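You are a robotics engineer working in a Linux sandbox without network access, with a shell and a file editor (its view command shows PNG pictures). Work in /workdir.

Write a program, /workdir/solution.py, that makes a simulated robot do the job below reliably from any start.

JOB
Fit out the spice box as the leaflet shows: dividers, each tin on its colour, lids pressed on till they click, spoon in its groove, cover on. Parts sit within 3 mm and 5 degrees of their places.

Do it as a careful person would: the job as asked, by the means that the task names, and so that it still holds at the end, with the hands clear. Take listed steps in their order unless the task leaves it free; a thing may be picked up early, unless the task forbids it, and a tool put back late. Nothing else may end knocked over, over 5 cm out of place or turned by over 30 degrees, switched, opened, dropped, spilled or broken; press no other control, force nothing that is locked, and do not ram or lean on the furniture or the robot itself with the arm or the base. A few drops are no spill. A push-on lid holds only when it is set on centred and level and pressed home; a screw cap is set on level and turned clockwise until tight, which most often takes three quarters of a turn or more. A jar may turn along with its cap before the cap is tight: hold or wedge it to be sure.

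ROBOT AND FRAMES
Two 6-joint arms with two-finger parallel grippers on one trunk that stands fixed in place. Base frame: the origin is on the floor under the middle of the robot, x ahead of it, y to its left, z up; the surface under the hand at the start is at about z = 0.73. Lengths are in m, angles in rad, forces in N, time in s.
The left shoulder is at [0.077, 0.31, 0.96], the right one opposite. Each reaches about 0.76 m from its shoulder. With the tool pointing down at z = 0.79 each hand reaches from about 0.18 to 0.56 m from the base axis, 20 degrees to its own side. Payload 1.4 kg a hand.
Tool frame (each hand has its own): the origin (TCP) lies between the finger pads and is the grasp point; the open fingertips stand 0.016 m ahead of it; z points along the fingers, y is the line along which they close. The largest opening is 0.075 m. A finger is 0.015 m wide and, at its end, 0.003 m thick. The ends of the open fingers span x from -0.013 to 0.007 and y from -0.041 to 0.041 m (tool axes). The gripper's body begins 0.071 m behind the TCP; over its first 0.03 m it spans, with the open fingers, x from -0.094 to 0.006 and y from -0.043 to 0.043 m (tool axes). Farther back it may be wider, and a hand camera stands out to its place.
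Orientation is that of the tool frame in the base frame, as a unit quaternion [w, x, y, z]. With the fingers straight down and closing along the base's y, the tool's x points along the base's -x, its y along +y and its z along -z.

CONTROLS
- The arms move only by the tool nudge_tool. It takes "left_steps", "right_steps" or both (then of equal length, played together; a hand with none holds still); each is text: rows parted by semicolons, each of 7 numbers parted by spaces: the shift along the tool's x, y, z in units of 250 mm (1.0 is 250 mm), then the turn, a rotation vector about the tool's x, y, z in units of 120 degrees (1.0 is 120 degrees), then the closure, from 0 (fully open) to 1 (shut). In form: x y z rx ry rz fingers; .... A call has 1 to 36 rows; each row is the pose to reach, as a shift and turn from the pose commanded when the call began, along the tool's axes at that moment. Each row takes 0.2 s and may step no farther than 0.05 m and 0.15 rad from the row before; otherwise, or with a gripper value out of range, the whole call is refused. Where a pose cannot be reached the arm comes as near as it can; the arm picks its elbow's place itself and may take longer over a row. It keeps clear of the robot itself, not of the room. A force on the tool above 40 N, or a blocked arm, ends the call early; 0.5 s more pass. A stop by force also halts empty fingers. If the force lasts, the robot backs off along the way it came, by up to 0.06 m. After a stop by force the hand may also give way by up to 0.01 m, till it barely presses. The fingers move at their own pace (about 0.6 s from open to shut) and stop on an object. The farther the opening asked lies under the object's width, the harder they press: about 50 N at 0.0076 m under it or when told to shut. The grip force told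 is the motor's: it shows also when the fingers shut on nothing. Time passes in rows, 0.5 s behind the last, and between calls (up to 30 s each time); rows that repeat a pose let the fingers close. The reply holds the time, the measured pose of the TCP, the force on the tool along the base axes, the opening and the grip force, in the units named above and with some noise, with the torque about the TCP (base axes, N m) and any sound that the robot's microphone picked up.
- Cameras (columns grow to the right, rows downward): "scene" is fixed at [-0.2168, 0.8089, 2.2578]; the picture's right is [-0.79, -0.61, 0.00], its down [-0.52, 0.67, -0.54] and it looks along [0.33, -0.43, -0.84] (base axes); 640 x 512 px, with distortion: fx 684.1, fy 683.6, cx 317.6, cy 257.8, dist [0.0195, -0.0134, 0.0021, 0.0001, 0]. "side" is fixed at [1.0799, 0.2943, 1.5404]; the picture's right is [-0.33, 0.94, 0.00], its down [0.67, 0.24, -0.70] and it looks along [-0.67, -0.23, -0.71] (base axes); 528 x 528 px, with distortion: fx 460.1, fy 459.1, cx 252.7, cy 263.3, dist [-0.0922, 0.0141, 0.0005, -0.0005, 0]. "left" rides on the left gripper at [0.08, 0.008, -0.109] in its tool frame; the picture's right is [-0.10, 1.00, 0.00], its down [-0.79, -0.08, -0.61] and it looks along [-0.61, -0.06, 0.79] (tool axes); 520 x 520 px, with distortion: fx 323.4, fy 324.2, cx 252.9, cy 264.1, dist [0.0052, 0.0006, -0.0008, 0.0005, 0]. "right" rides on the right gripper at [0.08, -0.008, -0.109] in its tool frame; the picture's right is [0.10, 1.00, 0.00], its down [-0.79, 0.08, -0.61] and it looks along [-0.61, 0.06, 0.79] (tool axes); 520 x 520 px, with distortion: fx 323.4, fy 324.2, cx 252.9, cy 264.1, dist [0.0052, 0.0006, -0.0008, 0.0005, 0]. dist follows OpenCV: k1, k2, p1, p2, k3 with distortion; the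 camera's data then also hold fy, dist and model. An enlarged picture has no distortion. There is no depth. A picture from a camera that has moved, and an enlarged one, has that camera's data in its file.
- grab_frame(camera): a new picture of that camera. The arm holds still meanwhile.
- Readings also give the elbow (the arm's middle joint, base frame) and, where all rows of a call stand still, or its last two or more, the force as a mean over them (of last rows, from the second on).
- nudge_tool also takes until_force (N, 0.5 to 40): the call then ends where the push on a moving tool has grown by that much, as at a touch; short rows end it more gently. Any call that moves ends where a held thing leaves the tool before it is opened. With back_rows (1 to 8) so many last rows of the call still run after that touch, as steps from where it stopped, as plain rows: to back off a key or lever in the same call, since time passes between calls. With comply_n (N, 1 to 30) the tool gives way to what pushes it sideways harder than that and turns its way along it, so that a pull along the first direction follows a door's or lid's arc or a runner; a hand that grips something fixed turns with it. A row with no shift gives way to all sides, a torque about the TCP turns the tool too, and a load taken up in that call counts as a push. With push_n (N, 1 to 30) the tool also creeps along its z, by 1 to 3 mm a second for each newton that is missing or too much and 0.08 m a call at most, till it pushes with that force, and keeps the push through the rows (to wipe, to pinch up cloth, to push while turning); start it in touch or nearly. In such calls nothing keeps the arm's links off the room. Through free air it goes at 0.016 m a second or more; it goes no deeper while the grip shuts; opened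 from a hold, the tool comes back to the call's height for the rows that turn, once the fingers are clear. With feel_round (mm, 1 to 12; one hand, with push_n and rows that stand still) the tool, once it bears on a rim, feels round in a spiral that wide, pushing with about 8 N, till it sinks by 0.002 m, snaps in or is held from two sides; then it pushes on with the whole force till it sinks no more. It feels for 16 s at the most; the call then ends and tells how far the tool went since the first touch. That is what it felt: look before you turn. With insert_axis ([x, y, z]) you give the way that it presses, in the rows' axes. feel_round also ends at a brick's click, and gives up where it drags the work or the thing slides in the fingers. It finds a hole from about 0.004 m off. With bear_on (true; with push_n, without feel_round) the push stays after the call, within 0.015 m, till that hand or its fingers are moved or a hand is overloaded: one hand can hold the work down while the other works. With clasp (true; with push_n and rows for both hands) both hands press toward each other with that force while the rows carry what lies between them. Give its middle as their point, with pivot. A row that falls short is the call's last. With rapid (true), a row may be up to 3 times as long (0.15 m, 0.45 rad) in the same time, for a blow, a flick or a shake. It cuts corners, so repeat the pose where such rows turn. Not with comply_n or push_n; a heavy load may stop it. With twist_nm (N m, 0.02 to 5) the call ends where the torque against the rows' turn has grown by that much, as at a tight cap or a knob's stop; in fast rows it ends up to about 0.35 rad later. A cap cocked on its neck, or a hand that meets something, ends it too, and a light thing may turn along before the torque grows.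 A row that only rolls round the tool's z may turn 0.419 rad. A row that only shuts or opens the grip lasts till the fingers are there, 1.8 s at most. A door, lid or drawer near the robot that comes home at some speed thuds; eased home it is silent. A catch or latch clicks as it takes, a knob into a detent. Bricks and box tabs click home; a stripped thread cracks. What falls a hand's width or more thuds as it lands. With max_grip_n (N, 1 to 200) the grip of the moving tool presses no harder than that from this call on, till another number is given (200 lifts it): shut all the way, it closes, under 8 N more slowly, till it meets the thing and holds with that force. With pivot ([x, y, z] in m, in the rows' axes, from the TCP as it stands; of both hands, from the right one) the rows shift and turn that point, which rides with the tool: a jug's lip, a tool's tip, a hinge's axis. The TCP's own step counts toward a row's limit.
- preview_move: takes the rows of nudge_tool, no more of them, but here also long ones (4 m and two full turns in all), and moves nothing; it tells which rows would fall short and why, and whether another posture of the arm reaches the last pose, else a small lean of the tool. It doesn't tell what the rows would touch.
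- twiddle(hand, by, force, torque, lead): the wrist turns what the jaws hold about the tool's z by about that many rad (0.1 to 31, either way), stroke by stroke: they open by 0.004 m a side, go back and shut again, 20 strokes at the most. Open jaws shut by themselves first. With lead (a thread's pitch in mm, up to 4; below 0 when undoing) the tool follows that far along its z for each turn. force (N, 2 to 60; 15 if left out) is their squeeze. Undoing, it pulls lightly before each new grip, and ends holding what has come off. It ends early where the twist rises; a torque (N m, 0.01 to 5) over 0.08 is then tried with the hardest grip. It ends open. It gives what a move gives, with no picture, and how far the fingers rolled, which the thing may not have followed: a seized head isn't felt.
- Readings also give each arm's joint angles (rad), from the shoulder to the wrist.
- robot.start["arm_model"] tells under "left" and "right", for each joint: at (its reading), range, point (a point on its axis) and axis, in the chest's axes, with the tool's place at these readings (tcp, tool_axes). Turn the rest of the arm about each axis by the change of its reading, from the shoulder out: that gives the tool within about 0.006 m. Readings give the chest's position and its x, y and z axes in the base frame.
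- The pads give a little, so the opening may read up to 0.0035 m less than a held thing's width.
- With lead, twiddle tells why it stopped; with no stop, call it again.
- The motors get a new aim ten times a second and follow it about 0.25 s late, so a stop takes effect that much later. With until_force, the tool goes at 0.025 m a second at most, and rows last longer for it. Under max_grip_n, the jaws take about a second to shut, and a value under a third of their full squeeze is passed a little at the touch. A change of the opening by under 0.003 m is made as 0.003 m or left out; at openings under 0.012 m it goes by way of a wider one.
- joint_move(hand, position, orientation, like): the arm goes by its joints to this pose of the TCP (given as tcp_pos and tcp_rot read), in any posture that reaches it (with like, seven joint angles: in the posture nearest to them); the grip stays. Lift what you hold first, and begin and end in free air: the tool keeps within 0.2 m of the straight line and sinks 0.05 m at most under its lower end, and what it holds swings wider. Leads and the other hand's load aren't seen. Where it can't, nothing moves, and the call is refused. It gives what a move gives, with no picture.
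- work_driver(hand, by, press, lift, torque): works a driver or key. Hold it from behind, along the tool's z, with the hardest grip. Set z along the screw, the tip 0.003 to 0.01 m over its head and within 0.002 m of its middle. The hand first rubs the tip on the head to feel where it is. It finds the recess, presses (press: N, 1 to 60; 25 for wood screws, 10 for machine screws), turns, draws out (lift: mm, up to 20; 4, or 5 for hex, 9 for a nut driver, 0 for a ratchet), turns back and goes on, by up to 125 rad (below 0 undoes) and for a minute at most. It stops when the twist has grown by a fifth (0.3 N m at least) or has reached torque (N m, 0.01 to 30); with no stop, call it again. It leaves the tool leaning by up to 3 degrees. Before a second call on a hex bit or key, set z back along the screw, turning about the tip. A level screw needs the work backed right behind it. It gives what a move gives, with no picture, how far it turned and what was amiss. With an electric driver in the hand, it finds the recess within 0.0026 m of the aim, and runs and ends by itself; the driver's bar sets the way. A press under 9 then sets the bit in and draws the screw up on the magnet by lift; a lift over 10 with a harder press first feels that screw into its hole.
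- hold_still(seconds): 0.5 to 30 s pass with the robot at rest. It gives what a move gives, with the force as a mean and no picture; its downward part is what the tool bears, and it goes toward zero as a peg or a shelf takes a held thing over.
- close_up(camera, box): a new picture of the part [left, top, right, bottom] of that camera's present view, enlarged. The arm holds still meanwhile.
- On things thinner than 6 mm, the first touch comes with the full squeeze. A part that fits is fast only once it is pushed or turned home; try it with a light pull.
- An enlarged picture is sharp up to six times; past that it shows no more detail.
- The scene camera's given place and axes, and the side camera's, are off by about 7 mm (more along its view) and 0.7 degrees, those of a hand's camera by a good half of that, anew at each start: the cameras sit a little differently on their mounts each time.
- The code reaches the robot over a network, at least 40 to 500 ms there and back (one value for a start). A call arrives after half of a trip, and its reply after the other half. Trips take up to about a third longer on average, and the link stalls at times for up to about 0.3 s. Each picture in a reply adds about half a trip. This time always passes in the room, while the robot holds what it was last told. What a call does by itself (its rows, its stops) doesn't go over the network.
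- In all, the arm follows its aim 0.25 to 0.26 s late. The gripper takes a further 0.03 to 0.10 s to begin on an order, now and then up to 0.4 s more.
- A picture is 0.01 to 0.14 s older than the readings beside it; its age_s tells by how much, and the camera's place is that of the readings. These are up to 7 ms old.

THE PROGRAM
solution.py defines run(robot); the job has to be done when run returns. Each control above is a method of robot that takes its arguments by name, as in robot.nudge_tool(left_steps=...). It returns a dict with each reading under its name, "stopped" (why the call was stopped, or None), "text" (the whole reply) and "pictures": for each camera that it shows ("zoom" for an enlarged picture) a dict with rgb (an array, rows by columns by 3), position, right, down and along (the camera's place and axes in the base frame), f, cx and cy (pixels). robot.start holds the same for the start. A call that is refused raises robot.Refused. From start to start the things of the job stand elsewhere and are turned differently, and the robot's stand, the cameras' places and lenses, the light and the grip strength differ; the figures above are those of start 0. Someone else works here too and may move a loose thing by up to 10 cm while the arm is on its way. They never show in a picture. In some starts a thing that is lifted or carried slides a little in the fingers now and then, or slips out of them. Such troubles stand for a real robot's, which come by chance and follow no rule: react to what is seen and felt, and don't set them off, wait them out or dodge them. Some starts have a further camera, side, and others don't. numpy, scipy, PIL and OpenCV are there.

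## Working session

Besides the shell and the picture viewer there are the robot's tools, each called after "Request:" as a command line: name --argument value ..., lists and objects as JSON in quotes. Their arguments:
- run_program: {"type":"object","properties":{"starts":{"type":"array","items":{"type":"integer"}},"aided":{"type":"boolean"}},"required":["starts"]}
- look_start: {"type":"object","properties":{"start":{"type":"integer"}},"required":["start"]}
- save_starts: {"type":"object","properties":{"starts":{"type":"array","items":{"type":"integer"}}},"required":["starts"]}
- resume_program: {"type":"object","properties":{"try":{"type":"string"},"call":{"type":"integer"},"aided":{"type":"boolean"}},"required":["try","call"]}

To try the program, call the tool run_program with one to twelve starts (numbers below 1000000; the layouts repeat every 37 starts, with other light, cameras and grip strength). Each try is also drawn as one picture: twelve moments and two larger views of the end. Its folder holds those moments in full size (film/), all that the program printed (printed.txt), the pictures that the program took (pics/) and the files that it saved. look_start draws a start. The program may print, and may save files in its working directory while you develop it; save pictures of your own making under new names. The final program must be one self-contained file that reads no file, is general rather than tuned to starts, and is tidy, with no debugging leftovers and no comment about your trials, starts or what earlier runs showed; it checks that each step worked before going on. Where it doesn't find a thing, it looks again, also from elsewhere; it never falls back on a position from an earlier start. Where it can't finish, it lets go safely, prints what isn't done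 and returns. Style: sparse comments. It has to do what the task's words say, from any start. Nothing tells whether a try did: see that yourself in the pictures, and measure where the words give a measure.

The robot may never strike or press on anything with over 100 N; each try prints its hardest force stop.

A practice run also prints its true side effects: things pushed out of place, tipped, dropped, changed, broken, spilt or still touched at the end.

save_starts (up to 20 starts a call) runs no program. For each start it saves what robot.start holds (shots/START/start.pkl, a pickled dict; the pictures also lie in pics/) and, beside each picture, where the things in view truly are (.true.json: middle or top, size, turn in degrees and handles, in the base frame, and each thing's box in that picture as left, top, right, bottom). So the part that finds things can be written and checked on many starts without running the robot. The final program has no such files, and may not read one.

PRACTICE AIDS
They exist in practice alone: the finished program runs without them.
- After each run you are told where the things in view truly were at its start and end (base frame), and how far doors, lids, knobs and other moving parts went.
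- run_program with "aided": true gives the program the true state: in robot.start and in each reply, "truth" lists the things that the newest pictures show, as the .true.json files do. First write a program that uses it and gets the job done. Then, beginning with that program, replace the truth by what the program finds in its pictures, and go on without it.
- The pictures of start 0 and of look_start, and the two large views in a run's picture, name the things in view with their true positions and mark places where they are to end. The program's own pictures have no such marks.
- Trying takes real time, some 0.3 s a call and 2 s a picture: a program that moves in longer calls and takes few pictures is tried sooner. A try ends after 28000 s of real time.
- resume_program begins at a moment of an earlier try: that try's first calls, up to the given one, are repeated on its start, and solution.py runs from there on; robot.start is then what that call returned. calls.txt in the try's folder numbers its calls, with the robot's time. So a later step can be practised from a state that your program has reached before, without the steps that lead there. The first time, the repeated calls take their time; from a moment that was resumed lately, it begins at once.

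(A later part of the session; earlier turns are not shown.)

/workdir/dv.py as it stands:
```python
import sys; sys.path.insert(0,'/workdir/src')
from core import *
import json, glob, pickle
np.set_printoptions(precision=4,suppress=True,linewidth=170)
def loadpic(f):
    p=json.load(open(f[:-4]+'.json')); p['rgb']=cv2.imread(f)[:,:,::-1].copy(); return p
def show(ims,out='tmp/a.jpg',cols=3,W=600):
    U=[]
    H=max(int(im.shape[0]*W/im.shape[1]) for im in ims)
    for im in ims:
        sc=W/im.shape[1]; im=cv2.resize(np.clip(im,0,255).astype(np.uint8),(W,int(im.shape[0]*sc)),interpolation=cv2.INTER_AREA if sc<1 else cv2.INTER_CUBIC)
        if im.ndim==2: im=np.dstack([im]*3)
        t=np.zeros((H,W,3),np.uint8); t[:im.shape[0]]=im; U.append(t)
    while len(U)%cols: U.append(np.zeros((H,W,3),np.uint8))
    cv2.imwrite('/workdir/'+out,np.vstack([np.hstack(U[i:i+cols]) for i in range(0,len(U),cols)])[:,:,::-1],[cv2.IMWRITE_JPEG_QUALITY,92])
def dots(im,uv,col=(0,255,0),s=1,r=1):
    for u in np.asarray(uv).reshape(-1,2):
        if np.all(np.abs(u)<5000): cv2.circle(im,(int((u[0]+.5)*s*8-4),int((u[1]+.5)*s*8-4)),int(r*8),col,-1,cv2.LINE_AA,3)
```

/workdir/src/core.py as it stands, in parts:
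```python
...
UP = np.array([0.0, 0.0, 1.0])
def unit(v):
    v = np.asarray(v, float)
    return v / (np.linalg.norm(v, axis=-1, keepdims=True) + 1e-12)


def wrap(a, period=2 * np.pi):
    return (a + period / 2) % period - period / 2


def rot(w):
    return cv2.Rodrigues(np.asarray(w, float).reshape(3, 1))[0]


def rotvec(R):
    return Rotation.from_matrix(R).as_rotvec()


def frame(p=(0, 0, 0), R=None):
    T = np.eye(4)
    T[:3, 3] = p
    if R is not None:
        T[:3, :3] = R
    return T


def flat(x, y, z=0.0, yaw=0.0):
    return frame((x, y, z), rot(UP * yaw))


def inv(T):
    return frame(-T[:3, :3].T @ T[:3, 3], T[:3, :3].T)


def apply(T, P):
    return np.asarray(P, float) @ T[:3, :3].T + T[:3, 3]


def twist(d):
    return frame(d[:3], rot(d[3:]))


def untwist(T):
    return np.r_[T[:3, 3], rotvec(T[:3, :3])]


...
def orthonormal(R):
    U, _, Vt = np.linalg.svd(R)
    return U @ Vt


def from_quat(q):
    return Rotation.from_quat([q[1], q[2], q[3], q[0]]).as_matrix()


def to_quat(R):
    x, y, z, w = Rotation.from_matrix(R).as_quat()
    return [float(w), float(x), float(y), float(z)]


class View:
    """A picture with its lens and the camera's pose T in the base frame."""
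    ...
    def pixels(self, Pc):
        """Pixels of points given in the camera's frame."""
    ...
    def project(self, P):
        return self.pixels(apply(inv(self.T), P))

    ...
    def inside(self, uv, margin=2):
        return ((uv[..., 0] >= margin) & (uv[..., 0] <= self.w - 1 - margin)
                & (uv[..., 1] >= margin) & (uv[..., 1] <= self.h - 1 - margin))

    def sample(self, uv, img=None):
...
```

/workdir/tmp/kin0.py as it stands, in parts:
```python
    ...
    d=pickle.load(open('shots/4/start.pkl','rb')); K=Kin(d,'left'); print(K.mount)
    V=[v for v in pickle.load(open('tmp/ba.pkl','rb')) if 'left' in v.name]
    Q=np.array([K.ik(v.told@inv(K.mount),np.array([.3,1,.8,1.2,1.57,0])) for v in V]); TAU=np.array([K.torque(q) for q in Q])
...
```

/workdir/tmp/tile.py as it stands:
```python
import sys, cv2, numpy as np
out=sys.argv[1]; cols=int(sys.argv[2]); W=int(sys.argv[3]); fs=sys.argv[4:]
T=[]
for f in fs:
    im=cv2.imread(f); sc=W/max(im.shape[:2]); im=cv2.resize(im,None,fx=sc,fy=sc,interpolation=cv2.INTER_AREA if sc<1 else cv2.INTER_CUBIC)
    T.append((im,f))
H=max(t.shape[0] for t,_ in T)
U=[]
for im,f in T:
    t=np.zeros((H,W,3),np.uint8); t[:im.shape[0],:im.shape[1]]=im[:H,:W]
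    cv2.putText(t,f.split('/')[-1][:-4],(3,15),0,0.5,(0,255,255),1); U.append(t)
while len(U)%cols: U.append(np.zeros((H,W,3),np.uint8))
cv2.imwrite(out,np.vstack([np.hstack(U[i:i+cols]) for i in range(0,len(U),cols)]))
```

Request:
run_program --starts '[4]'

```text
start 4: the program ran to its end; ended at 207 s after 171 calls; force stops 0; side effects: none; picture: runs/008_start4/film.png
truly, at the start (base frame, m): spice box middle [0.484, 0.146, 0.749], turned -81.0 degrees; long divider middle [0.434, 0.4, 0.749], turned -96.0 degrees; short divider middle [0.4, 0.404, 0.749], turned -96.0 degrees; short divider middle [0.366, 0.408, 0.749], turned -96.0 degrees; cardamom tin middle [0.415, -0.057, 0.751], turned -157.0 degrees; ginger tin middle [0.329, -0.024, 0.751], turned 174.0 degrees; cinnamon tin middle [0.449, -0.307, 0.751], turned -38.0 degrees; cloves tin middle [0.577, -0.134, 0.751], turned -117.0 degrees; pepper tin middle [0.347, -0.154, 0.751], turned 54.0 degrees; fennel tin middle [0.353, -0.333, 0.751], turned 35.0 degrees; steel spice spoon middle [0.302, 0.193, 0.733], turned -122.0 degrees; spice box cover middle [0.61, 0.471, 0.768], turned 87.0 degrees; tin lid middle [0.504, -0.015, 0.742], turned -102.0 degrees; tin lid middle [0.491, -0.132, 0.742], turned -90.0 degrees; tin lid middle [0.48, -0.219, 0.742], turned -111.0 degrees; tin lid middle [0.62, -0.056, 0.742], turned -82.0 degrees
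truly, at the end (base frame, m): spice box middle [0.484, 0.146, 0.749], turned -81.0 degrees; long divider middle [0.434, 0.4, 0.749], turned -96.0 degrees; short divider middle [0.4, 0.404, 0.749], turned -96.0 degrees; short divider middle [0.366, 0.408, 0.749], turned -96.0 degrees; cardamom tin middle [0.415, -0.057, 0.751], turned -157.0 degrees; ginger tin middle [0.329, -0.024, 0.751], turned 174.0 degrees; cinnamon tin middle [0.449, -0.307, 0.751], turned -38.0 degrees; cloves tin middle [0.577, -0.134, 0.751], turned -117.0 degrees; pepper tin middle [0.347, -0.154, 0.751], turned 54.0 degrees; fennel tin middle [0.353, -0.333, 0.751], turned 35.0 degrees; steel spice spoon middle [0.302, 0.193, 0.733], turned -122.0 degrees; spice box cover middle [0.61, 0.471, 0.768], turned 87.0 degrees; tin lid middle [0.504, -0.015, 0.742], turned -102.0 degrees; tin lid middle [0.491, -0.132, 0.742], turned -90.0 degrees; tin lid middle [0.48, -0.219, 0.742], turned -111.0 degrees; tin lid middle [0.62, -0.056, 0.742], turned -82.0 degrees
.22 -0.52]
47.2 [0.1 0.8 1.2] [ 0.06 -0.22 -0.52]
48.4 [0.1 0.8 1.2] [ 0.06 -0.22 -0.52]
49.6 [0.2 0.8 1.1] [ 0.06 -0.22 -0.52]
50.8 [0.2 0.8 1.1] [ 0.06 -0.22 -0.52]
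52.0 [0.2 0.8 1.1] [ 0.06 -0.22 -0.52]
53.2 [0.3 0.8 1.1] [ 0.06 -0.22 -0.52]

[0.52  0.037 0.84 ] (array([-21.2,  77.3,   0.9]), array([ 0.24,  0.1 , 51.35]))
[0.589 0.132 0.84 ] (array([-119.3,   95.4,    1.2]), array([ 0.23,  0.14, 50.07]))
[0.49  0.116 0.83 ] (array([-71.1,  26.7,   2.3]), array([ 0.46, -0.22, 50.46]))
[0.428 0.117 0.85 ] (array([-48.7, -24.2,   2.7]), array([ 0.12,  0.35, 51.53]))
[0.428 0.156 0.85 ] (array([-71.4, -40.7,   2.1]), array([-0.19,  0.44, 16.97]))
[0.404 0.404 0.862] (array([-146.1,  -62.7,    0.7]), array([-0.22,  0.5 , 18.31]))
[0.402 0.418 0.861] (array([-148.9,  -59.9,    1.5]), array([ 0.22, -0.26, 17.17]))
[0.402 0.39  0.861] (array([-139. ,  -61.3,    2.3]), array([-0.47, -0.2 , 18.62]))
[0.411 0.413 0.861] (array([-149.8,  -58.8,    1.6]), array([-0.12,  0.32, 17.12]))
[0.411 0.395 0.861] (array([-143.6,  -59.2,    1.9]), array([-0.28,  0.23, 18.68]))
[0.425 0.4   0.834] (array([-145.8,  -55.1,    1.5]), array([-0.72,  0.48, 17.28]))
[0.357 0.408 0.834] (array([-106.5,  -68.8,    2.2]), array([-0.53, -0.58, 17.55]))
[0.316 0.193 0.834] (array([-42.7, -70.3,   3.1]), array([-0.35,  0.  , 17.38]))
[0.31  0.181 0.834] (array([-37.3, -73.3,   2.9]), array([-0.84, -0.33, 18.4 ]))
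[0.31  0.205 0.834] (array([-47.8, -72.5,   1.8]), array([-0.16,  0.05, 17.59]))
[0.565 0.471 0.962] (array([-141.5,   -8.8,    1.1]), array([-0.11,  0.29, 18.39]))
[0.605 0.463 0.967] (array([-147.1,    3.6,   -1.4]), array([ 1.23, -2.73,  6.62]))
[0.605 0.479 0.967] (array([-149.6,  -12.2,   -2.4]), array([ -1.81,  -3.31, 111.16]))
[0.594 0.471 0.891] (array([-124.9,   -9.9,   -1.6]), array([ -1.54,  -2.6 , 109.86]))
[ 0.524 -0.015  0.827] (array([ 25.2, 472.3,  69.2]), array([ 11.46, -12.67, 110.02]))
[ 0.435 -0.057  0.847] (array([118.1, 509.2,  48.3]), array([ 11.04, -12.93, 109.61]))
[ 0.509 -0.034  0.827] (array([ 32.7, 496.2,  66.4]), array([  3.56, -21.66, 169.6 ]))
[ 0.42  -0.076  0.847] (array([122.3, 538.9,  46.4]), array([  3.32, -21.7 , 169.52]))
[ 0.493 -0.007  0.828] (array([-11.8, 432.8,  35.1]), array([  0.4 , -11.75, 158.85]))
[ 0.404 -0.049  0.848] (array([127.9, 480.3,  32. ]), array([ -0.85, -12.11, 158.4 ]))
[0.504 0.149 0.879] (array([ 20.8, 282. ,  -2.3]), array([ 28.05, -22.64, 122.58]))
0 0.075 0.1
0.35 0.049 0.1
0.5 0.0381 0.1
0.8 0.015 0.0
1 0.0 43.9
```

```bash
cd /workdir; head -44 runs/008_start4/printed.txt | grep -v '^$' | paste - - | cut -c1-130; python3 - <<'E'
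import pickle
L=pickle.load(open('runs/008_start4/log.pkl','rb'))
for l in L[44:48]:
    if l[0]=='nudge_tool': print(l[2]['text'][-700:]); break
print(L[3][2]['text'][:300])
E
```

```text
2.4 [-5.   0.2  2.4] [0.34 0.92 1.6 ]	3.6 [-1.9  0.4  1.3] [0.23 0.46 0.34]
4.8 [-1.8  0.4  1.3] [0.23 0.46 0.34]	6.0 [-1.7  0.4  1.3] [0.23 0.46 0.34]
7.2 [-1.7  0.3  1.3] [0.23 0.46 0.34]	8.4 [-1.6  0.3  1.2] [0.23 0.46 0.34]
9.6 [-1.6  0.3  1.2] [0.23 0.46 0.34]	10.8 [-1.5  0.2  1.2] [0.23 0.46 0.34]
12.1 [-1.5  0.2  1.2] [0.23 0.46 0.34]	13.3 [-1.5  0.2  1.2] [0.23 0.46 0.34]
15.8 [ 1.4 -1.8  0.7] [-0.11 -0.57  0.57]	17.0 [ 1.3 -1.6  0.5] [-0.11 -0.46  0.46]
18.2 [ 1.3 -1.6  0.5] [-0.11 -0.46  0.46]	19.4 [ 1.4 -1.6  0.5] [-0.11 -0.46  0.46]
20.6 [ 1.4 -1.6  0.5] [-0.11 -0.46  0.46]	21.8 [ 1.4 -1.6  0.5] [-0.11 -0.46  0.46]
23.0 [ 1.5 -1.6  0.4] [-0.11 -0.46  0.46]	24.2 [ 1.5 -1.6  0.4] [-0.11 -0.46  0.46]
25.4 [ 1.5 -1.6  0.4] [-0.11 -0.46  0.46]	26.7 [ 1.5 -1.6  0.4] [-0.11 -0.46  0.46]
29.4 [-4.   1.7 -2. ] [ 0.39  0.81 -1.58]	30.6 [-2.5  1.8 -2.3] [ 0.19  0.64 -0.63]
31.8 [-2.4  1.8 -2.2] [ 0.19  0.64 -0.63]	33.0 [-2.4  1.8 -2.2] [ 0.19  0.64 -0.63]
34.2 [-2.4  1.8 -2.1] [ 0.19  0.64 -0.63]	35.4 [-2.4  1.8 -2. ] [ 0.19  0.64 -0.63]
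36.6 [-2.3  1.8 -1.9] [ 0.19  0.64 -0.63]	37.8 [-2.3  1.8 -1.9] [ 0.19  0.64 -0.63]
39.0 [-2.3  1.8 -1.8] [ 0.19  0.64 -0.63]	40.2 [-2.3  1.6 -1.5] [ 0.19  0.64 -0.63]
42.3 [-0.9  0.9  0.5] [ 0.14 -0.08 -0.63]	43.5 [-0.1  0.9  1.2] [ 0.06 -0.22 -0.52]
44.8 [0.  0.8 1.2] [ 0.06 -0.22 -0.52]	46.0 [0.1 0.8 1.2] [ 0.06 -0.22 -0.52]
47.2 [0.1 0.8 1.2] [ 0.06 -0.22 -0.52]	48.4 [0.1 0.8 1.2] [ 0.06 -0.22 -0.52]
49.6 [0.2 0.8 1.1] [ 0.06 -0.22 -0.52]	50.8 [0.2 0.8 1.1] [ 0.06 -0.22 -0.52]
52.0 [0.2 0.8 1.1] [ 0.06 -0.22 -0.52]	53.2 [0.3 0.8 1.1] [ 0.06 -0.22 -0.52]
ngles: [0.41, 1.293, 0.0, 0.323, 1.522, 1.571, -0.094]
left_elbow: [0.311, 0.1911, 1.0322]
left hand out of reach, approached as far as the arm can: row 8 (row 8: joint 4 at its end (1 is at the shoulder); short by 0.007 m and 0.07 rad)
right_tcp_pos: [0.3, -0.3504, 0.9698]
right_tcp_rot: [0.003, 0.003, 1.0, -0.001]
right_wrist_force: [-0.3, -0.4, -0.4]
right_moment: [-0.04, 0.0, -0.05]
right_opening: 0.075
right_grip_force: 0.1
right_joint angles: [-0.175, 0.059, 0.0, 1.805, 1.272, 1.573, -0.171]
right_elbow: [0.0949, -0.306, 1.2242]
left joints allow a turn about the tool's z of: [1.92, -2.269]
chest position: [0.0, 0.0, 0.96]
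chest axes: [[1.0, 0.0, 0.0], [0.0, 1.0, 0.0], [0.0, 0.0, 1.0]]
t: 3.6
left_tcp_pos: [0.4181, 0.1464, 0.9013]
left_tcp_rot: [-0.004, -0.003, 1.0, 0.002]
left_wrist_force: [-5.0, 2.5, -1.0]
left_mean force: [-6.35, 2.54, -0.86]
left_moment: [0.02, 0.02, 0.07]
left_opening: 0.075
left_grip_force: 0.1
left_joint angles: [0.365, 0.658, 0.0, 1.262, 1.229, 1.571, 0.37
```

```bash
cd /workdir; cat > tmp/k2.py <<'E'
import sys; sys.path.insert(0,'/workdir')
from dv import *
for h in ('left','right'):
    M=[];F=[]
    for s in range(40):
        d=pickle.load(open(f'shots/{s}/start.pkl','rb')); v=View(d['pictures'][h])
        M.append(untwist(inv(frame(d[h+'_tcp_pos'],from_quat(d[h+'_tcp_rot'])))@v.told)); F.append(np.r_[v.f,v.c,v.dist,v.w,v.h])
    M=np.array(M); F=np.array(F); print(h,np.array2string(M.mean(0),precision=5),np.array2string(M.std(0),precision=5)); print(F.min(0),F.max(0))
for c in ('scene','side'):
    F=[]
    for s in range(40):
        d=pickle.load(open(f'shots/{s}/start.pkl','rb')); v=View(d['pictures'][c]); F.append(np.r_[v.f,v.c,v.dist,v.w,v.h,v.T[:3,3]])
    F=np.array(F); print(c,F.min(0),F.max(0),sep='\n')
# spread of things
A={}
for s in range(37):
    th={}
    for f in glob.glob(f'shots/{s}/pics/*.true.json'):
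        for t in json.load(open(f))['things']: th[(t['name'],tuple(t['centre']))]=t
    for t in th.values():
        k='tin' if t['name'].endswith(' tin') else t['name']; A.setdefault(k,[]).append(t['centre']+[t['tilt'],s])
for k,a in A.items():
    a=np.array(a); rl=np.hypot(a[:,0]-.06,a[:,1]-.3); rr=np.hypot(a[:,0]-.06,a[:,1]+.3)
    print(k,len(a),a.min(0)[:4],a.max(0)[:4],'left',rl.min().round(2),rl.max().round(2),'right',rr.min().round(2),rr.max().round(2),'best',np.sort(np.minimum(rl,rr))[[0,1,2,-6,-3,-2,-1]].round(2))
print([(int(a[4]),a[2],a[3]) for a in A['steel spice spoon'] if a[2]>.7335])
E
python3 tmp/k2.py
```

```text
left [ 0.08005  0.00791 -0.10988 -0.49665 -0.54731  1.60136] [0.00044 0.00043 0.00019 0.00112 0.00131 0.0012 ]
[323.4    324.2    252.9    264.1      0.0052   0.0006  -0.0008   0.0005   0.     520.     520.    ] [323.4    324.2    252.9    264.1      0.0052   0.0006  -0.0008   0.0005   0.     520.     520.    ]
right [ 0.08004 -0.00792 -0.10998 -0.53415 -0.4831   1.41528] [0.00035 0.0003  0.0003  0.00128 0.0015  0.0012 ]
[323.4    324.2    252.9    264.1      0.0052   0.0006  -0.0008   0.0005   0.     520.     520.    ] [323.4    324.2    252.9    264.1      0.0052   0.0006  -0.0008   0.0005   0.     520.     520.    ]
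scene
[317.9    317.6    317.6    257.8      0.0195  -0.0134   0.0021   0.0001   0.     640.     512.      -0.2509  -0.3199   1.3329]
[684.1    683.6    317.6    257.8      0.0195  -0.0134   0.0021   0.0001   0.     640.     512.       1.2092   1.1449   2.2578]
side
[414.4    413.5    252.7    263.3     -0.0922   0.0141   0.0005  -0.0005   0.     528.     528.      -0.4478  -0.3119   1.107 ]
[661.1    659.6    252.7    263.3     -0.0922   0.0141   0.0005  -0.0005   0.     528.     528.       1.1966   2.4821   2.3391]
spice box 37 [0.355 0.066 0.749 0.   ] [0.571 0.202 0.749 0.   ] left 0.33 0.55 right 0.51 0.65 best [0.33 0.33 0.34 0.49 0.54 0.54 0.55]
long divider 37 [0.274 0.273 0.749 0.   ] [0.462 0.451 0.749 0.   ] left 0.22 0.41 right 0.64 0.81 best [0.22 0.23 0.23 0.36 0.38 0.39 0.41]
short divider 74 [0.207 0.269 0.749 0.   ] [0.428 0.438 0.749 0.   ] left 0.16 0.37 right 0.6 0.79 best [0.16 0.17 0.17 0.34 0.35 0.36 0.37]
tin 222 [ 0.181 -0.41   0.751  0.   ] [0.754 0.268 0.751 0.   ] left 0.17 0.91 right 0.14 0.69 best [0.14 0.16 0.17 0.61 0.62 0.68 0.69]
steel spice spoon 37 [ 0.204 -0.07   0.733  0.   ] [ 0.526  0.369  0.744 26.   ] left 0.15 0.56 right 0.29 0.69 best [0.15 0.17 0.19 0.36 0.41 0.49 0.49]
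spice box cover 37 [0.422 0.315 0.768 0.   ] [0.637 0.491 0.768 0.   ] left 0.37 0.6 right 0.74 0.96 best [0.37 0.37 0.38 0.51 0.57 0.58 0.6 ]
tin lid 148 [ 0.207 -0.38   0.742  0.   ] [0.791 0.232 0.742 0.   ] left 0.38 0.93 right 0.15 0.76 best [0.15 0.17 0.17 0.67 0.73 0.74 0.74]
[(1, 0.744, 0), (6, 0.74, 19), (7, 0.739, 6), (8, 0.74, 7), (10, 0.742, 11), (11, 0.744, 14), (13, 0.739, 8), (17, 0.739, 8), (20, 0.739, 26), (21, 0.744, 0), (25, 0.744, 0), (26, 0.735, 5), (32, 0.744, 0), (34, 0.737, 0), (35, 0.738, 7)]
```

```bash
cd /workdir; cat > tmp/k3.py <<'E'
import sys; sys.path.insert(0,'/workdir')
from dv import *
for s in range(37):
    th={}
    for f in glob.glob(f'shots/{s}/pics/*.true.json'):
        for t in json.load(open(f))['things']: th[(t['name'],tuple(t['centre']))]=t
    o=[]
    for t in th.values():
        x,y,_=t['centre']; r=min(np.hypot(x-.06,y-.3),np.hypot(x-.06,y+.3))
        if (r>.58 or r<.18) and 'tin' in t['name']: o.append('%s(%.2f,%.2f)r%.3f'%('L' if 'lid' in t['name'] else 'T',x,y,r))
    print(s,*o,end=' | ')
E
python3 tmp/k3.py; python3 tmp/tile.py tmp/a.jpg 4 500 shots/{8,28,29,25}/pics/000_side.png shots/{8,28,29,25}/pics/000_right.png
```

```text
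0 L(0.69,-0.24)r0.630 | 1 | 2 | 3 | 4 L(0.62,-0.06)r0.611 | 5 L(0.66,-0.15)r0.618 | 6 | 7 L(0.65,-0.27)r0.591 | 8 T(0.67,-0.35)r0.614 T(0.74,-0.21)r0.682 L(0.63,-0.11)r0.601 | 9 T(0.60,-0.03)r0.600 L(0.69,-0.22)r0.632 L(0.66,-0.14)r0.617 | 10 T(0.61,-0.03)r0.616 | 11 L(0.79,-0.18)r0.735 L(0.78,-0.27)r0.715 | 12 T(0.21,-0.23)r0.170 | 13 T(0.63,-0.05)r0.618 L(0.66,-0.29)r0.601 L(0.76,-0.07)r0.738 | 14 | 15 | 16 | 17 L(0.58,-0.03)r0.585 L(0.67,-0.25)r0.612 L(0.70,-0.13)r0.666 | 18 T(0.75,-0.28)r0.694 L(0.65,-0.28)r0.586 | 19 L(0.22,-0.27)r0.166 | 20 L(0.71,-0.17)r0.665 | 21 L(0.21,-0.32)r0.148 | 22 | 23 L(0.66,0.04)r0.651 L(0.79,-0.28)r0.731 L(0.67,-0.03)r0.667 | 24 T(0.66,-0.15)r0.617 | 25 L(0.70,-0.09)r0.670 | 26 T(0.23,0.26)r0.173 T(0.22,-0.25)r0.164 L(0.64,-0.18)r0.593 | 27 T(0.60,0.06)r0.594 L(0.59,-0.05)r0.585 L(0.70,-0.10)r0.674 | 28 T(0.20,-0.28)r0.143 L(0.65,-0.11)r0.621 | 29 | 30 L(0.69,-0.18)r0.639 | 31 | 32 L(0.72,-0.21)r0.671 L(0.59,-0.04)r0.594 | 33 | 34 L(0.62,0.03)r0.621 | 35 L(0.23,-0.35)r0.173 L(0.66,-0.23)r0.601 | 36 L(0.68,-0.23)r0.627 | 
```

View /workdir/tmp/a.jpg

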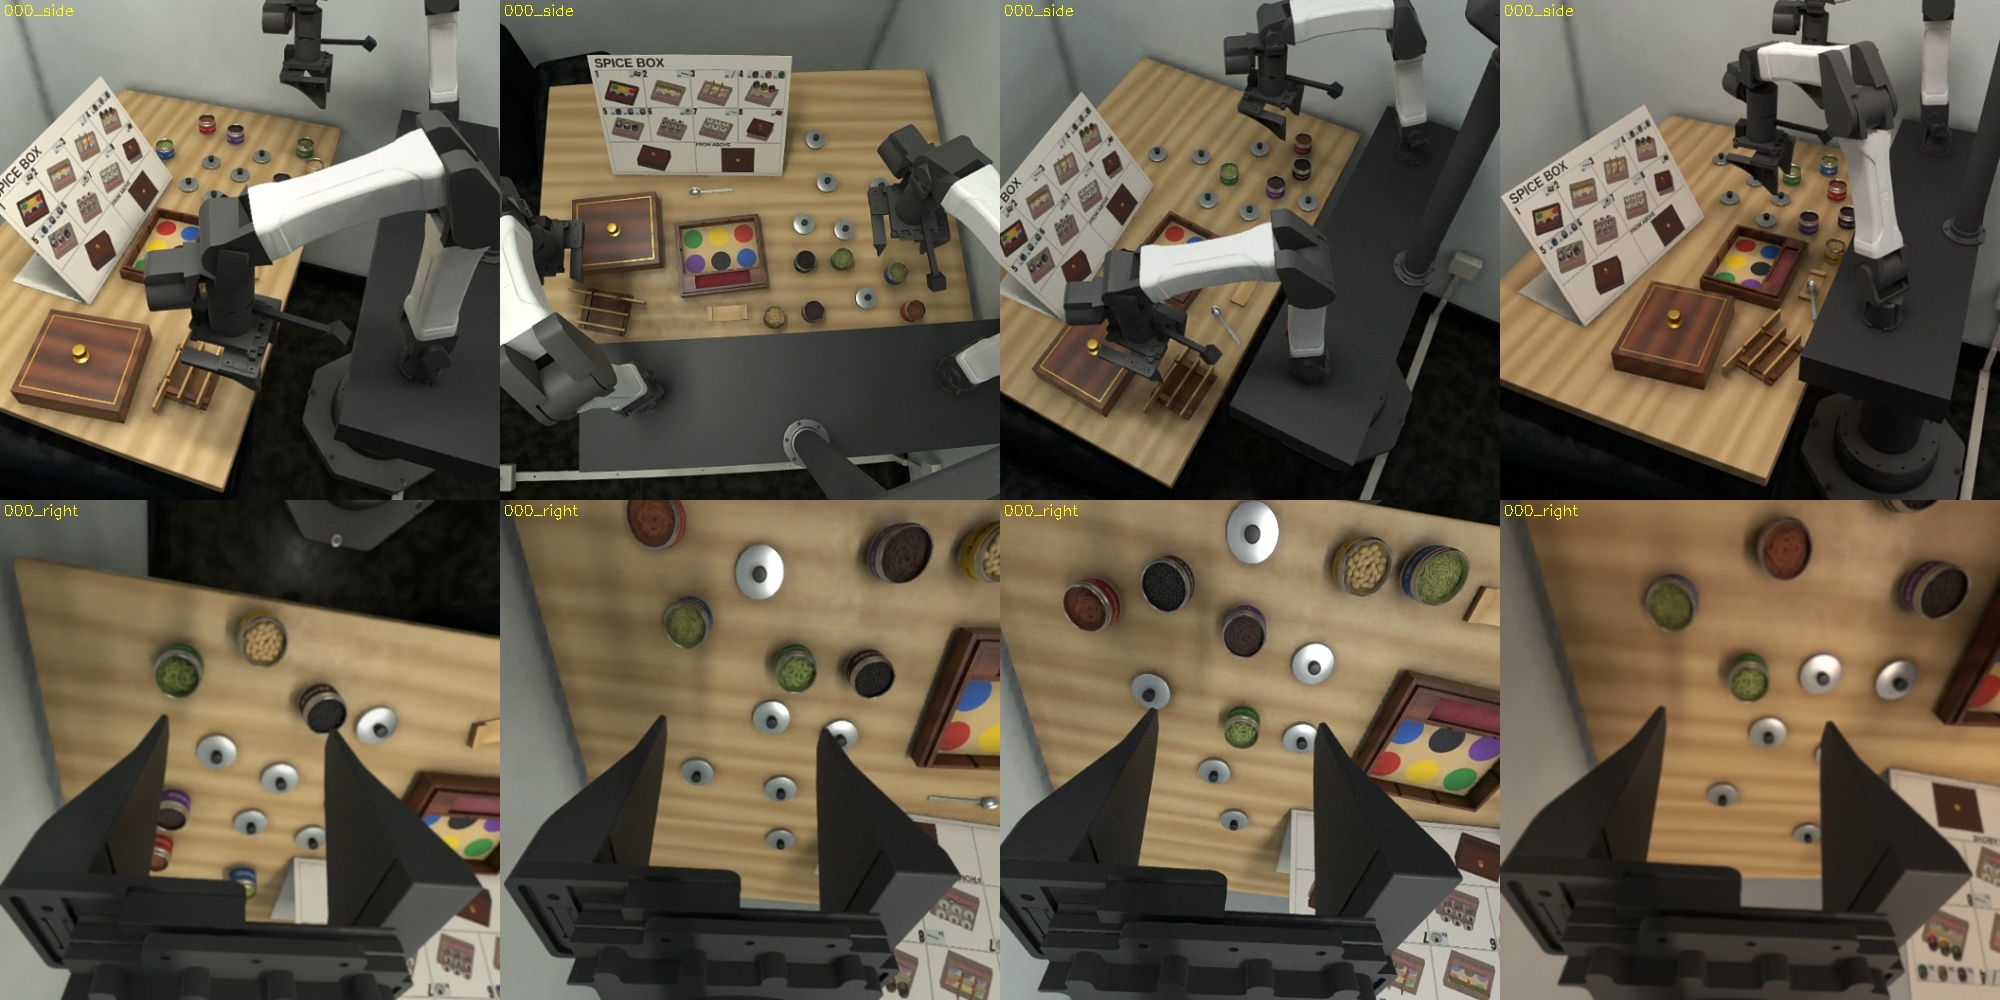

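```bash
cd /workdir; cat > src/kin.py <<'E'
from core import *  #dev

MOUNT = {"left": twist([0.08, 0.00796, -0.11, -0.49665, -0.54731, 1.60136]),
         "right": twist([0.08, -0.00796, -0.11, -0.53415, -0.4831, 1.41528])}
JOINTS = [0, 1, 3, 4, 5, 6]
STRETCHED = np.array([0, np.pi / 2, 0, 0, np.pi / 2, 0])
DOWN = np.diag([-1.0, 1.0, -1.0])


def pointing(yaw, lean=0.0):
    """Tool axes with the camera looking toward yaw and the fingers leaning that way."""
    return rot(UP * yaw) @ rot([0, -lean, 0]) @ DOWN


class Chain:
    """One arm's kinematics as its motors know them."""

    def __init__(self, start, name):
        m = start["arm_model"][name]
        chest = np.round(start["chest position"], 3)
        self.at = np.array(m["at"])[JOINTS]
        self.range = np.array(m["range"])[JOINTS]
        self.point = np.array(m["point"])[JOINTS] + chest
        self.axis = unit(np.array(m["axis"])[JOINTS])
        self.tip = frame(np.array(m["tcp"]) + chest, orthonormal(np.array(m["tool_axes"]).T))
        links = self.links(STRETCHED)
        self.point = np.array([apply(T, p) for T, p in zip(links, self.point)])
        self.axis = np.round([T[:3, :3] @ a for T, a in zip(links, self.axis)])
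        tip = links[-1] @ self.tip
        self.tip, self.at = frame(tip[:3, 3], np.round(tip[:3, :3])), STRETCHED
        self.base = self.point[0, :2].copy()
        self.wrist = apply(inv(self.tip), [self.point[4, 0], self.point[5, 1], self.point[5, 2]])

    def links(self, q):
        T, out = np.eye(4), []
        for p, a, turn in zip(self.point, self.axis, q - self.at):
            R = rot(a * turn)
            T = T @ frame(p - R @ p, R)
            out.append(T)
        return out

    def fk(self, q):
        return self.links(q)[-1] @ self.tip

    def axes(self, q):
        links = self.links(q)
        return (np.array([apply(T, p) for T, p in zip(links, self.point)]),
                np.array([T[:3, :3] @ a for T, a in zip(links, self.axis)]), links[-1] @ self.tip)

    def jacobian(self, q):
        P, A, T = self.axes(q)
        return np.vstack([np.cross(A, T[:3, 3] - P).T, A.T])

    def ik(self, T, margin=0.0):
        P = self.point
        W = apply(T, self.wrist)
        az = np.arctan2(W[1] - P[0, 1], W[0] - P[0, 0])
        R = rot(-UP * az) @ T[:3, :3]
        pitch, side = np.arctan2(-R[2, 2], R[0, 2]), np.arcsin(np.clip(R[1, 2], -1, 1))
        hand = P[4, 0] - P[3, 0]
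        x = np.hypot(*(W[:2] - P[0, :2])) - (P[1, 0] - P[0, 0]) - hand * np.cos(pitch)
        z = W[2] - P[1, 2] + hand * np.sin(pitch)
        a, fore = P[2, 0] - P[1, 0], P[3] - P[2]
        b = np.hypot(fore[0], fore[2])
        c = (x * x + z * z - a * a - b * b) / (2 * a * b)
        if abs(c) > 1:
            return None
        bend = np.arccos(c)
        upper = np.arctan2(-z, x) - np.arctan2(b * np.sin(bend), a + b * c)
        elbow = bend + np.arctan2(fore[2], fore[0])
        rest = (rot([0, pitch, 0]) @ rot(UP * side)).T @ R @ self.tip[:3, :3].T
        roll = np.arctan2(rest[2, 1], rest[1, 1])
        q = STRETCHED + [az * self.axis[0, 2], upper, elbow, wrap(pitch - upper - elbow),
                         side * self.axis[4, 2], roll * self.axis[5, 0]]
        ok = np.all((q > self.range[:, 0] + margin) & (q < self.range[:, 1] - margin))
        return q if ok and bend > 3 * margin else None
E
cat > dev1.py <<'E'
from dv import *
from kin import *
class Dev:
    def __init__(s,robot):
        s.r=robot; s.log=[]; s.last=robot.start; s.K={h:Chain(robot.start,h) for h in ('left','right')}
        s.cmd={h:s.pose(h) for h in s.K}; s.g={'left':0.,'right':0.}; s.n=0
    def call(s,name,**k):
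        r=getattr(s.r,name)(**k); s.n+=1
        s.log.append((s.n,name,k,{a:b for a,b in r.items() if a!='pictures'},dict(s.cmd)))
        if 'left_tcp_pos' in r: s.last=r
        return r
    def pose(s,h): return frame(s.last[h+'_tcp_pos'],from_quat(s.last[h+'_tcp_rot']))
    def jm(s,h,T):
        r=s.call('joint_move',hand=h,position=list(map(float,T[:3,3])),orientation=to_quat(T[:3,:3])); s.cmd[h]=T; return r
    def rows(s,h,Ts,**k):
        for i in range(0,len(Ts),36):
            rows=[' '.join('%.5f'%v for v in [*(untwist(inv(s.cmd[h])@T)/([.25]*3+[np.radians(120)]*3)),s.g[h]]) for T in Ts[i:i+36]]
            s.cmd[h]=Ts[i:i+36][-1]; r=s.call('nudge_tool',**{h+'_steps':'; '.join(rows)},**k)
            if 'out of reach' in r['text'] or r['stopped']: print('!!',r['stopped'],[a+str(b) for a,b in r.items() if 'reach' in a])
        return r
    def go(s,h,T,g=None,step=.03,hold=0,**k):
        K=s.K[h]; q0=K.ik(s.cmd[h]); q1=K.ik(T,.02)
        if q1 is None: print('no ik',T[:3,3]); return None
        if g is not None: s.g[h]=g
        p0=s.cmd[h][:3,3]
        for n in range(1,100):
            Ts=[frame(p0+(T[:3,3]-p0)*a,K.fk(q0+(q1-q0)*a)[:3,:3]) for a in np.linspace(0,1,n+1)]
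            d=np.array([untwist(inv(a)@b) for a,b in zip(Ts,Ts[1:])])
            if np.linalg.norm(d[:,:3],axis=1).max()<step and np.linalg.norm(d[:,3:],axis=1).max()<.13: break
        return s.rows(h,Ts[1:]+[T]*hold,**k)
    def err(s,h):
        A=s.pose(h); C=s.cmd[h]
        return np.round((A[:3,3]-C[:3,3])*1000,1),np.round(np.degrees(rotvec(A[:3,:3]@C[:3,:3].T)),2)
    def save(s): pickle.dump(s.log,open('log.pkl','wb'))
E
cat > tmp/k4.py <<'E'
import sys; sys.path.insert(0,'/workdir')
from dev1 import *
d=pickle.load(open('shots/4/start.pkl','rb'))
for h in ('left','right'):
    K=Chain(d,h); rng=np.random.default_rng(0)
    for i in range(4):
        q=rng.uniform([-1,0,.4,-1,.5,-2],[1,1.5,2.5,1.5,2.5,2]); r=K.ik(K.fk(q)); print(None if r is None else r-q)
K=Chain(d,'left')
for z in (.75,.77,.80,.85):
  for yaw in (0,1.57,2.0):
    o=[]
    for lean in (-30,-15,0,10,20,30,40,50):
        rs=[r for r in np.arange(.05,.8,.005) if K.ik(frame([.06+r,.3,z],pointing(yaw,np.radians(lean))),.03) is not None]
        o.append('%d:%.2f-%.3f'%(lean,min(rs),max(rs)) if rs else '-')
    print(z,yaw,*o)
E
python3 tmp/k4.py
cat > solution.py <<'E'
import sys; sys.path.insert(0,'/workdir')
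from dev1 import *
def run(robot):
    D=Dev(robot)
    try: go(D,robot)
    finally: D.save()
def go(D,robot):
    h='left'
    def look(h,P,yaw,tilt,dist,zs,at=(260,150)):
        R=pointing(yaw,tilt)
        ray=R@np.array([-0.3,0,0.954]); p=np.array(P)-ray*dist-R@np.array([0.08,0,-0.109])
        if D.go(h,frame(p,R)) is None: return
        D.call('hold_still',seconds=1.5)
        v=View(D.call('grab_frame',camera=h)['pictures'][h]); print(D.n,p.round(3),D.err(h))
        at=v.project(np.array(P))+[8,-8]
        for z in zs:
            D.call('close_up',camera=h,box=[int(x) for x in np.clip([at[0]-z,at[1]-z,at[0]+z,at[1]+z],0,519)])
    D.jm('right',frame([0.3,-0.35,0.97],DOWN))
    D.jm(h,frame([0.42,0.146,0.9],DOWN))
    B=flat(.484,.146,.73,np.radians(-81))
    bp=lambda x,y,z:apply(B,[x,y+.01825,z])
    look(h,bp(.09,0,.038),-1.41,0,.19,[45,130])
    look(h,bp(.03,.06,.038),0.15,0.1,.19,[45,130])
    look(h,bp(.03,-.06,.038),0.15,-0.3,.19,[45,130])
    look(h,bp(0,-.08,.038),-1.3,0,.2,[130])
    look(h,bp(0,-.08,.038),1.3,0,.2,[130])
    D.go(h,frame([0.42,0.3,0.9],DOWN))
    for yaw,tilt in ((0,0.1),(1.4,0),(-1.4,0),(0.7,0),(-.7,0)):
        look(h,[.4,.404,.76],yaw,tilt,.22,[140])
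    look(h,[.44,.47,.75],0,0.35,.2,[50]); look(h,[.366,.408,.75],0,0.35,.2,[50,120])
    D.go(h,frame([0.42,0.3,0.9],DOWN))
    for yaw in (0,-1,1): look(h,[.302,.193,.733],yaw,0,.22,[100])
    D.go(h,frame([0.5,0.4,0.93],DOWN))
    for yaw,t,d in ((0.3,.3,.3),(1,0.3,.3),(-.5,0.4,.3),(0.3,.4,.22)): look(h,[.61,.471,.79],yaw,t,d,[140])
    D.go(h,frame([0.42,0.146,0.92],DOWN))
    for yaw,t in ((0,0.25),(-1.3,0.2),(-.6,0.5)):
        look(h,[.504,-.015,.745],yaw,t,.21,[60]); look(h,[.415,-.057,.765],yaw,t,.21,[60])
    look(h,bp(0,0,.01),0,0,.26,[])
    for g in (0,.35,.5,.8,1):
        D.go(h,D.cmd[h],g=g,hold=4); print(D.n,g,D.last['left_opening'],D.last['left_grip_force']); D.call('grab_frame',camera=h); D.call('close_up',camera=h,box=[130,150,390,410])
    D.go(h,D.cmd[h],g=.4,hold=4)
    for yaw in (-1.5,-.75,0,.75,1.5):
        D.go(h,frame([.4,.25,.86],pointing(yaw))); D.call('hold_still',seconds=1.5)
        for cam in ('scene','side'):
            v=View(robot.start['pictures'][cam]); u=v.project(apply(D.cmd[h],[-.01,0,-.09])); z=v.f[0]*.14/np.linalg.norm(v.T[:3,3]-[.4,.25,.95])
            D.call('close_up',camera=cam,box=[int(x) for x in np.clip([u[0]-z,u[1]-z,u[0]+z,u[1]+z],0,511)])
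E
```

```text
[-0.0001  0.0004 -0.0005  0.0002  0.      0.0001]
[-0.0001  0.0001 -0.     -0.0001  0.0001 -0.0001]
[-0.0001  0.0002 -0.0001 -0.0001 -0.0001  0.    ]
[-0.0001  0.0004 -0.0005  0.0001 -0.      0.0001]
[ 0.0001 -0.0006  0.0011 -0.0006 -0.     -0.0001]
[ 0.0001  0.0003 -0.0004  0.0001 -0.0001  0.0001]
[ 0.0001 -0.     -0.0002  0.0002  0.0001 -0.    ]
[ 0.0001 -0.0005  0.0008 -0.0003  0.     -0.0001]
0.75 0 -30:0.05-0.355 -15:0.05-0.425 0:0.07-0.490 10:0.10-0.530 20:0.15-0.575 30:0.19-0.615 40:0.23-0.655 50:0.27-0.690
0.75 1.57 -30:0.05-0.510 -15:0.05-0.525 0:0.10-0.530 10:0.11-0.530 20:0.10-0.530 30:0.11-0.525 40:0.19-0.520 50:0.31-0.505
0.75 2.0 -30:0.05-0.580 -15:0.10-0.570 0:0.12-0.550 10:0.11-0.535 - - - -
0.77 0 -30:0.05-0.345 -15:0.05-0.425 0:0.06-0.485 10:0.09-0.530 20:0.14-0.570 30:0.19-0.615 40:0.23-0.655 50:0.27-0.690
0.77 1.57 -30:0.05-0.510 -15:0.05-0.520 0:0.09-0.530 10:0.09-0.530 20:0.09-0.530 30:0.11-0.525 40:0.19-0.520 50:0.31-0.505
0.77 2.0 -30:0.05-0.580 -15:0.09-0.570 0:0.11-0.550 10:0.10-0.530 - - - -
0.8 0 -30:0.05-0.335 -15:0.05-0.415 0:0.05-0.485 10:0.06-0.525 20:0.11-0.570 30:0.16-0.610 40:0.22-0.650 50:0.26-0.690
0.8 1.57 -30:0.05-0.510 -15:0.05-0.520 0:0.05-0.525 10:0.06-0.525 20:0.05-0.525 30:0.11-0.520 40:0.19-0.515 50:0.31-0.500
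0.8 2.0 -30:0.05-0.580 -15:0.05-0.565 0:0.07-0.545 10:0.06-0.525 - - - -
0.85 0 -30:0.05-0.305 -15:0.05-0.390 0:0.05-0.470 10:0.05-0.515 20:0.05-0.555 30:0.07-0.600 40:0.11-0.645 50:0.23-0.685
0.85 1.57 -30:0.05-0.500 -15:0.05-0.510 0:0.05-0.515 10:0.05-0.515 20:0.05-0.510 30:0.11-0.505 40:0.19-0.495 50:0.31-0.480
0.85 2.0 -30:0.05-0.575 -15:0.05-0.555 0:0.05-0.530 10:0.05-0.510 - - - -
```

Request:
run_program --starts '[4]'

```text
start 4: the program ran to its end; ended at 148 s after 110 calls; force stops 0; side effects: none; picture: runs/009_start4/film.png
truly, at the start (base frame, m): spice box middle [0.484, 0.146, 0.749], turned -81.0 degrees; long divider middle [0.434, 0.4, 0.749], turned -96.0 degrees; short divider middle [0.4, 0.404, 0.749], turned -96.0 degrees; short divider middle [0.366, 0.408, 0.749], turned -96.0 degrees; cardamom tin middle [0.415, -0.057, 0.751], turned -157.0 degrees; ginger tin middle [0.329, -0.024, 0.751], turned 174.0 degrees; cinnamon tin middle [0.449, -0.307, 0.751], turned -38.0 degrees; cloves tin middle [0.577, -0.134, 0.751], turned -117.0 degrees; pepper tin middle [0.347, -0.154, 0.751], turned 54.0 degrees; fennel tin middle [0.353, -0.333, 0.751], turned 35.0 degrees; steel spice spoon middle [0.302, 0.193, 0.733], turned -122.0 degrees; spice box cover middle [0.61, 0.471, 0.768], turned 87.0 degrees; tin lid middle [0.504, -0.015, 0.742], turned -102.0 degrees; tin lid middle [0.491, -0.132, 0.742], turned -90.0 degrees; tin lid middle [0.48, -0.219, 0.742], turned -111.0 degrees; tin lid middle [0.62, -0.056, 0.742], turned -82.0 degrees
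truly, at the end (base frame, m): spice box middle [0.484, 0.146, 0.749], turned -81.0 degrees; long divider middle [0.434, 0.4, 0.749], turned -96.0 degrees; short divider middle [0.4, 0.404, 0.749], turned -96.0 degrees; short divider middle [0.366, 0.408, 0.749], turned -96.0 degrees; cardamom tin middle [0.415, -0.057, 0.751], turned -157.0 degrees; ginger tin middle [0.329, -0.024, 0.751], turned 174.0 degrees; cinnamon tin middle [0.449, -0.307, 0.751], turned -38.0 degrees; cloves tin middle [0.577, -0.134, 0.751], turned -117.0 degrees; pepper tin middle [0.347, -0.154, 0.751], turned 54.0 degrees; fennel tin middle [0.353, -0.333, 0.751], turned 35.0 degrees; steel spice spoon middle [0.302, 0.193, 0.733], turned -122.0 degrees; spice box cover middle [0.61, 0.471, 0.768], turned 87.0 degrees; tin lid middle [0.504, -0.015, 0.742], turned -102.0 degrees; tin lid middle [0.491, -0.132, 0.742], turned -90.0 degrees; tin lid middle [0.48, -0.219, 0.742], turned -111.0 degrees; tin lid middle [0.62, -0.056, 0.742], turned -82.0 degrees
no ik [0.5198 0.0373 0.8403]
no ik [0.5815 0.131  0.8422]
no ik [0.4903 0.1163 0.8302]
5 [0.428 0.117 0.85 ] (array([-0.7,  0.1, -0.3]), array([0.19, 0.43, 0.74]))
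9 [0.428 0.156 0.85 ] (array([-2.1,  0.3, -2.2]), array([ 0.13,  0.39, -0.74]))
14 [0.404 0.404 0.862] (array([-1.9,  0.8, -1.7]), array([0.31, 0.69, 0.59]))
18 [0.402 0.418 0.861] (array([ 1.4, -0.6, -1.3]), array([-0.26, -0.22, -0.76]))
22 [0.402 0.39  0.861] (array([-1.2, -0.4, -0.8]), array([-0.26,  0.22,  0.51]))
26 [0.411 0.413 0.861] (array([1.6, 0.2, 0.5]), array([ 0.05, -0.47, -0.48]))
30 [0.411 0.395 0.861] (array([-2.1, -1.1, -0.7]), array([-0.31,  0.48,  0.85]))
34 [0.431 0.47  0.834] (array([-2.2,  0.6, -1.5]), array([ 0.44,  0.83, -0.5 ]))
38 [0.357 0.408 0.834] (array([-1.7, -1.8, -2.3]), array([-0.24,  0.6 , -0.62]))
44 [0.316 0.193 0.834] (array([-1.5,  0.1,  0.4]), array([-0.23,  0.8 , -0.46]))
48 [0.31  0.181 0.834] (array([-0.9, -0.6,  0.5]), array([-0.04,  0.41,  0.58]))
52 [0.31  0.205 0.834] (array([-1.7, -0.5,  0. ]), array([-0.07,  0.61, -0.73]))
no ik [0.5  0.4  0.93]
no ik [0.5508 0.4527 0.9563]
no ik [0.5765 0.4189 0.9563]
no ik [0.5414 0.5085 0.9493]
56 [0.585 0.463 0.888] (array([ 3.4, -0.6,  2.1]), array([-0.17, -0.82,  0.48]))
no ik [ 0.4979 -0.015   0.8377]
61 [ 0.409 -0.057  0.858] (array([-2.5,  0.7,  1.4]), array([ 0.1 ,  0.66, -0.8 ]))
no ik [ 0.5036 -0.0136  0.8379]
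65 [ 0.415 -0.056  0.858] (array([-1.6,  2.2, -2.5]), array([0.86, 0.19, 0.66]))
69 [0.48  0.001 0.833] (array([-1.5,  1.4, -4.1]), array([ 0.59,  0.68, -0.49]))
73 [ 0.391 -0.041  0.853] (array([-0.7, -0.4, -0.5]), array([ 0.24,  0.3 , -0.54]))
no ik [0.504  0.1489 0.879 ]
75 0 0.075 0.1
78 0.35 0.049 0.0
81 0.5 0.0381 0.1
84 0.8 0.015 0.0
87 1 0.0 43.7
```

```bash
cd /workdir; cd runs/009_start4/pics; ls *.png | tr '\n' ' '; cd /workdir; P=runs/009_start4/pics; python3 tmp/tile.py tmp/a.jpg 4 480 $P/{006,015,019,035,039,040,045,057,062,070,074,088}_zoom.png $P/{099,100,101,102}*zoom.png 2>&1 | tail -1
```

```text
000_left.png 000_right.png 000_scene.png 000_side.png 006_left.png 007_zoom.png 011_left.png 012_zoom.png 017_left.png 018_zoom.png 022_left.png 023_zoom.png 027_left.png 028_zoom.png 032_left.png 033_zoom.png 037_left.png 038_zoom.png 042_left.png 043_zoom.png 046_left.png 047_zoom.png 048_zoom.png 054_left.png 055_zoom.png 059_left.png 060_zoom.png 064_left.png 065_zoom.png 069_left.png 070_zoom.png 075_left.png 076_zoom.png 080_left.png 081_zoom.png 085_left.png 086_zoom.png 089_left.png 090_zoom.png 093_left.png 094_zoom.png 096_left.png 097_zoom.png 099_left.png 100_zoom.png 103_left.png 104_zoom.png 106_left.png 107_zoom.png 112_zoom.png 113_zoom.png 117_zoom.png 118_zoom.png 122_zoom.png 123_zoom.png 126_zoom.png 127_zoom.png 131_zoom.png 132_zoom.png AttributeError: 'NoneType' object has no attribute 'shape'
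```

```bash
cd /workdir; P=runs/009_start4/pics; python3 tmp/tile.py tmp/a.jpg 4 490 $P/{007,023,043,047,055,070,076,086,090,107,112,113,117,122,123,131}_zoom.png 2>&1 | tail -1
```

```text
(no output)
```

View /workdir/tmp/a.jpg

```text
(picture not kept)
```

```bash
cd /workdir; cat > tmp/ortho.py <<'E'
import sys; sys.path.insert(0,'/workdir')
from dv import *
V=pickle.load(open('tmp/ba.pkl','rb'))
def ortho(O,ex,ey,u,w,sel=lambda c:True,zoomw=3):
    U,W=np.meshgrid(u,w[::-1]); P=np.array(O)+U[...,None]*ex+W[...,None]*ey; acc=[]
    for v in V:
        c=inv(v.Tc)[:3,3]
        if not sel(c): continue
        uv=v.pixels(apply(v.Tc,P)); im=v.sample(uv); im[~v.inside(uv)]=np.nan
        acc+= [im]*(zoomw if 'zoom' in v.name else 1)
    return np.nan_to_num(np.nanmedian(acc,0))
def edges(p,u):
    g=np.gradient(np.log(p.sum(1)+30)); a=np.abs(g); i=[k for k in range(2,len(a)-2) if a[k]==a[k-2:k+3].max() and a[k]>.012]
    return ' '.join('%.2f(%+.0f)'%(1e3*(u[k]+(u[1]-u[0])*.5*(a[k-1]-a[k+1])/(a[k-1]-2*a[k]+a[k+1])),g[k]*1e3) for k in i)
X,Y,Z=np.eye(3); s=.0001
u=np.arange(-.04,.04,s); z=np.arange(-.002,.03,s)
A=ortho([0,.0575,0],X,Z,u,z,lambda c:c[1]<0); print('back liner',edges(A[100:220].mean(0),u)); 
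B=ortho([.0875,0,0],Y,Z,u,z,lambda c:c[0]<.02); print('side liner',edges(B[100:220].mean(0),u))
u=np.arange(-.105,.105,.00015); w=np.arange(-.11,.075,.00015)
C=ortho([0,0,.028],X,Y,u,w)
print('groove x',edges(C[int((.075+.07)/.00015):int((.075+.088)/.00015)].mean(0),u))
print('front liner x',edges(C[int((.075+.058)/.00015):int((.075+.06)/.00015)].mean(0),u))
print('y',edges(C[:,600:800].mean(1)[::-1],w))
print('y end',edges(C[:,150:250].mean(1)[::-1],w))
print('x',edges(C[200:400].mean(0),u))
cv2.imwrite('tmp/a.jpg',np.clip(np.vstack([C,np.hstack([A,B])[:,:C.shape[1]]])*1.3,0,255)[:,:,::-1].astype(np.uint8))
sys.path.insert(0,'tmp'); from xs import section,draw,peaks
E
python3 tmp/ortho.py 2>&1 | grep -v -i warn
```

```text
(no output)
```

View /workdir/tmp/a.jpg

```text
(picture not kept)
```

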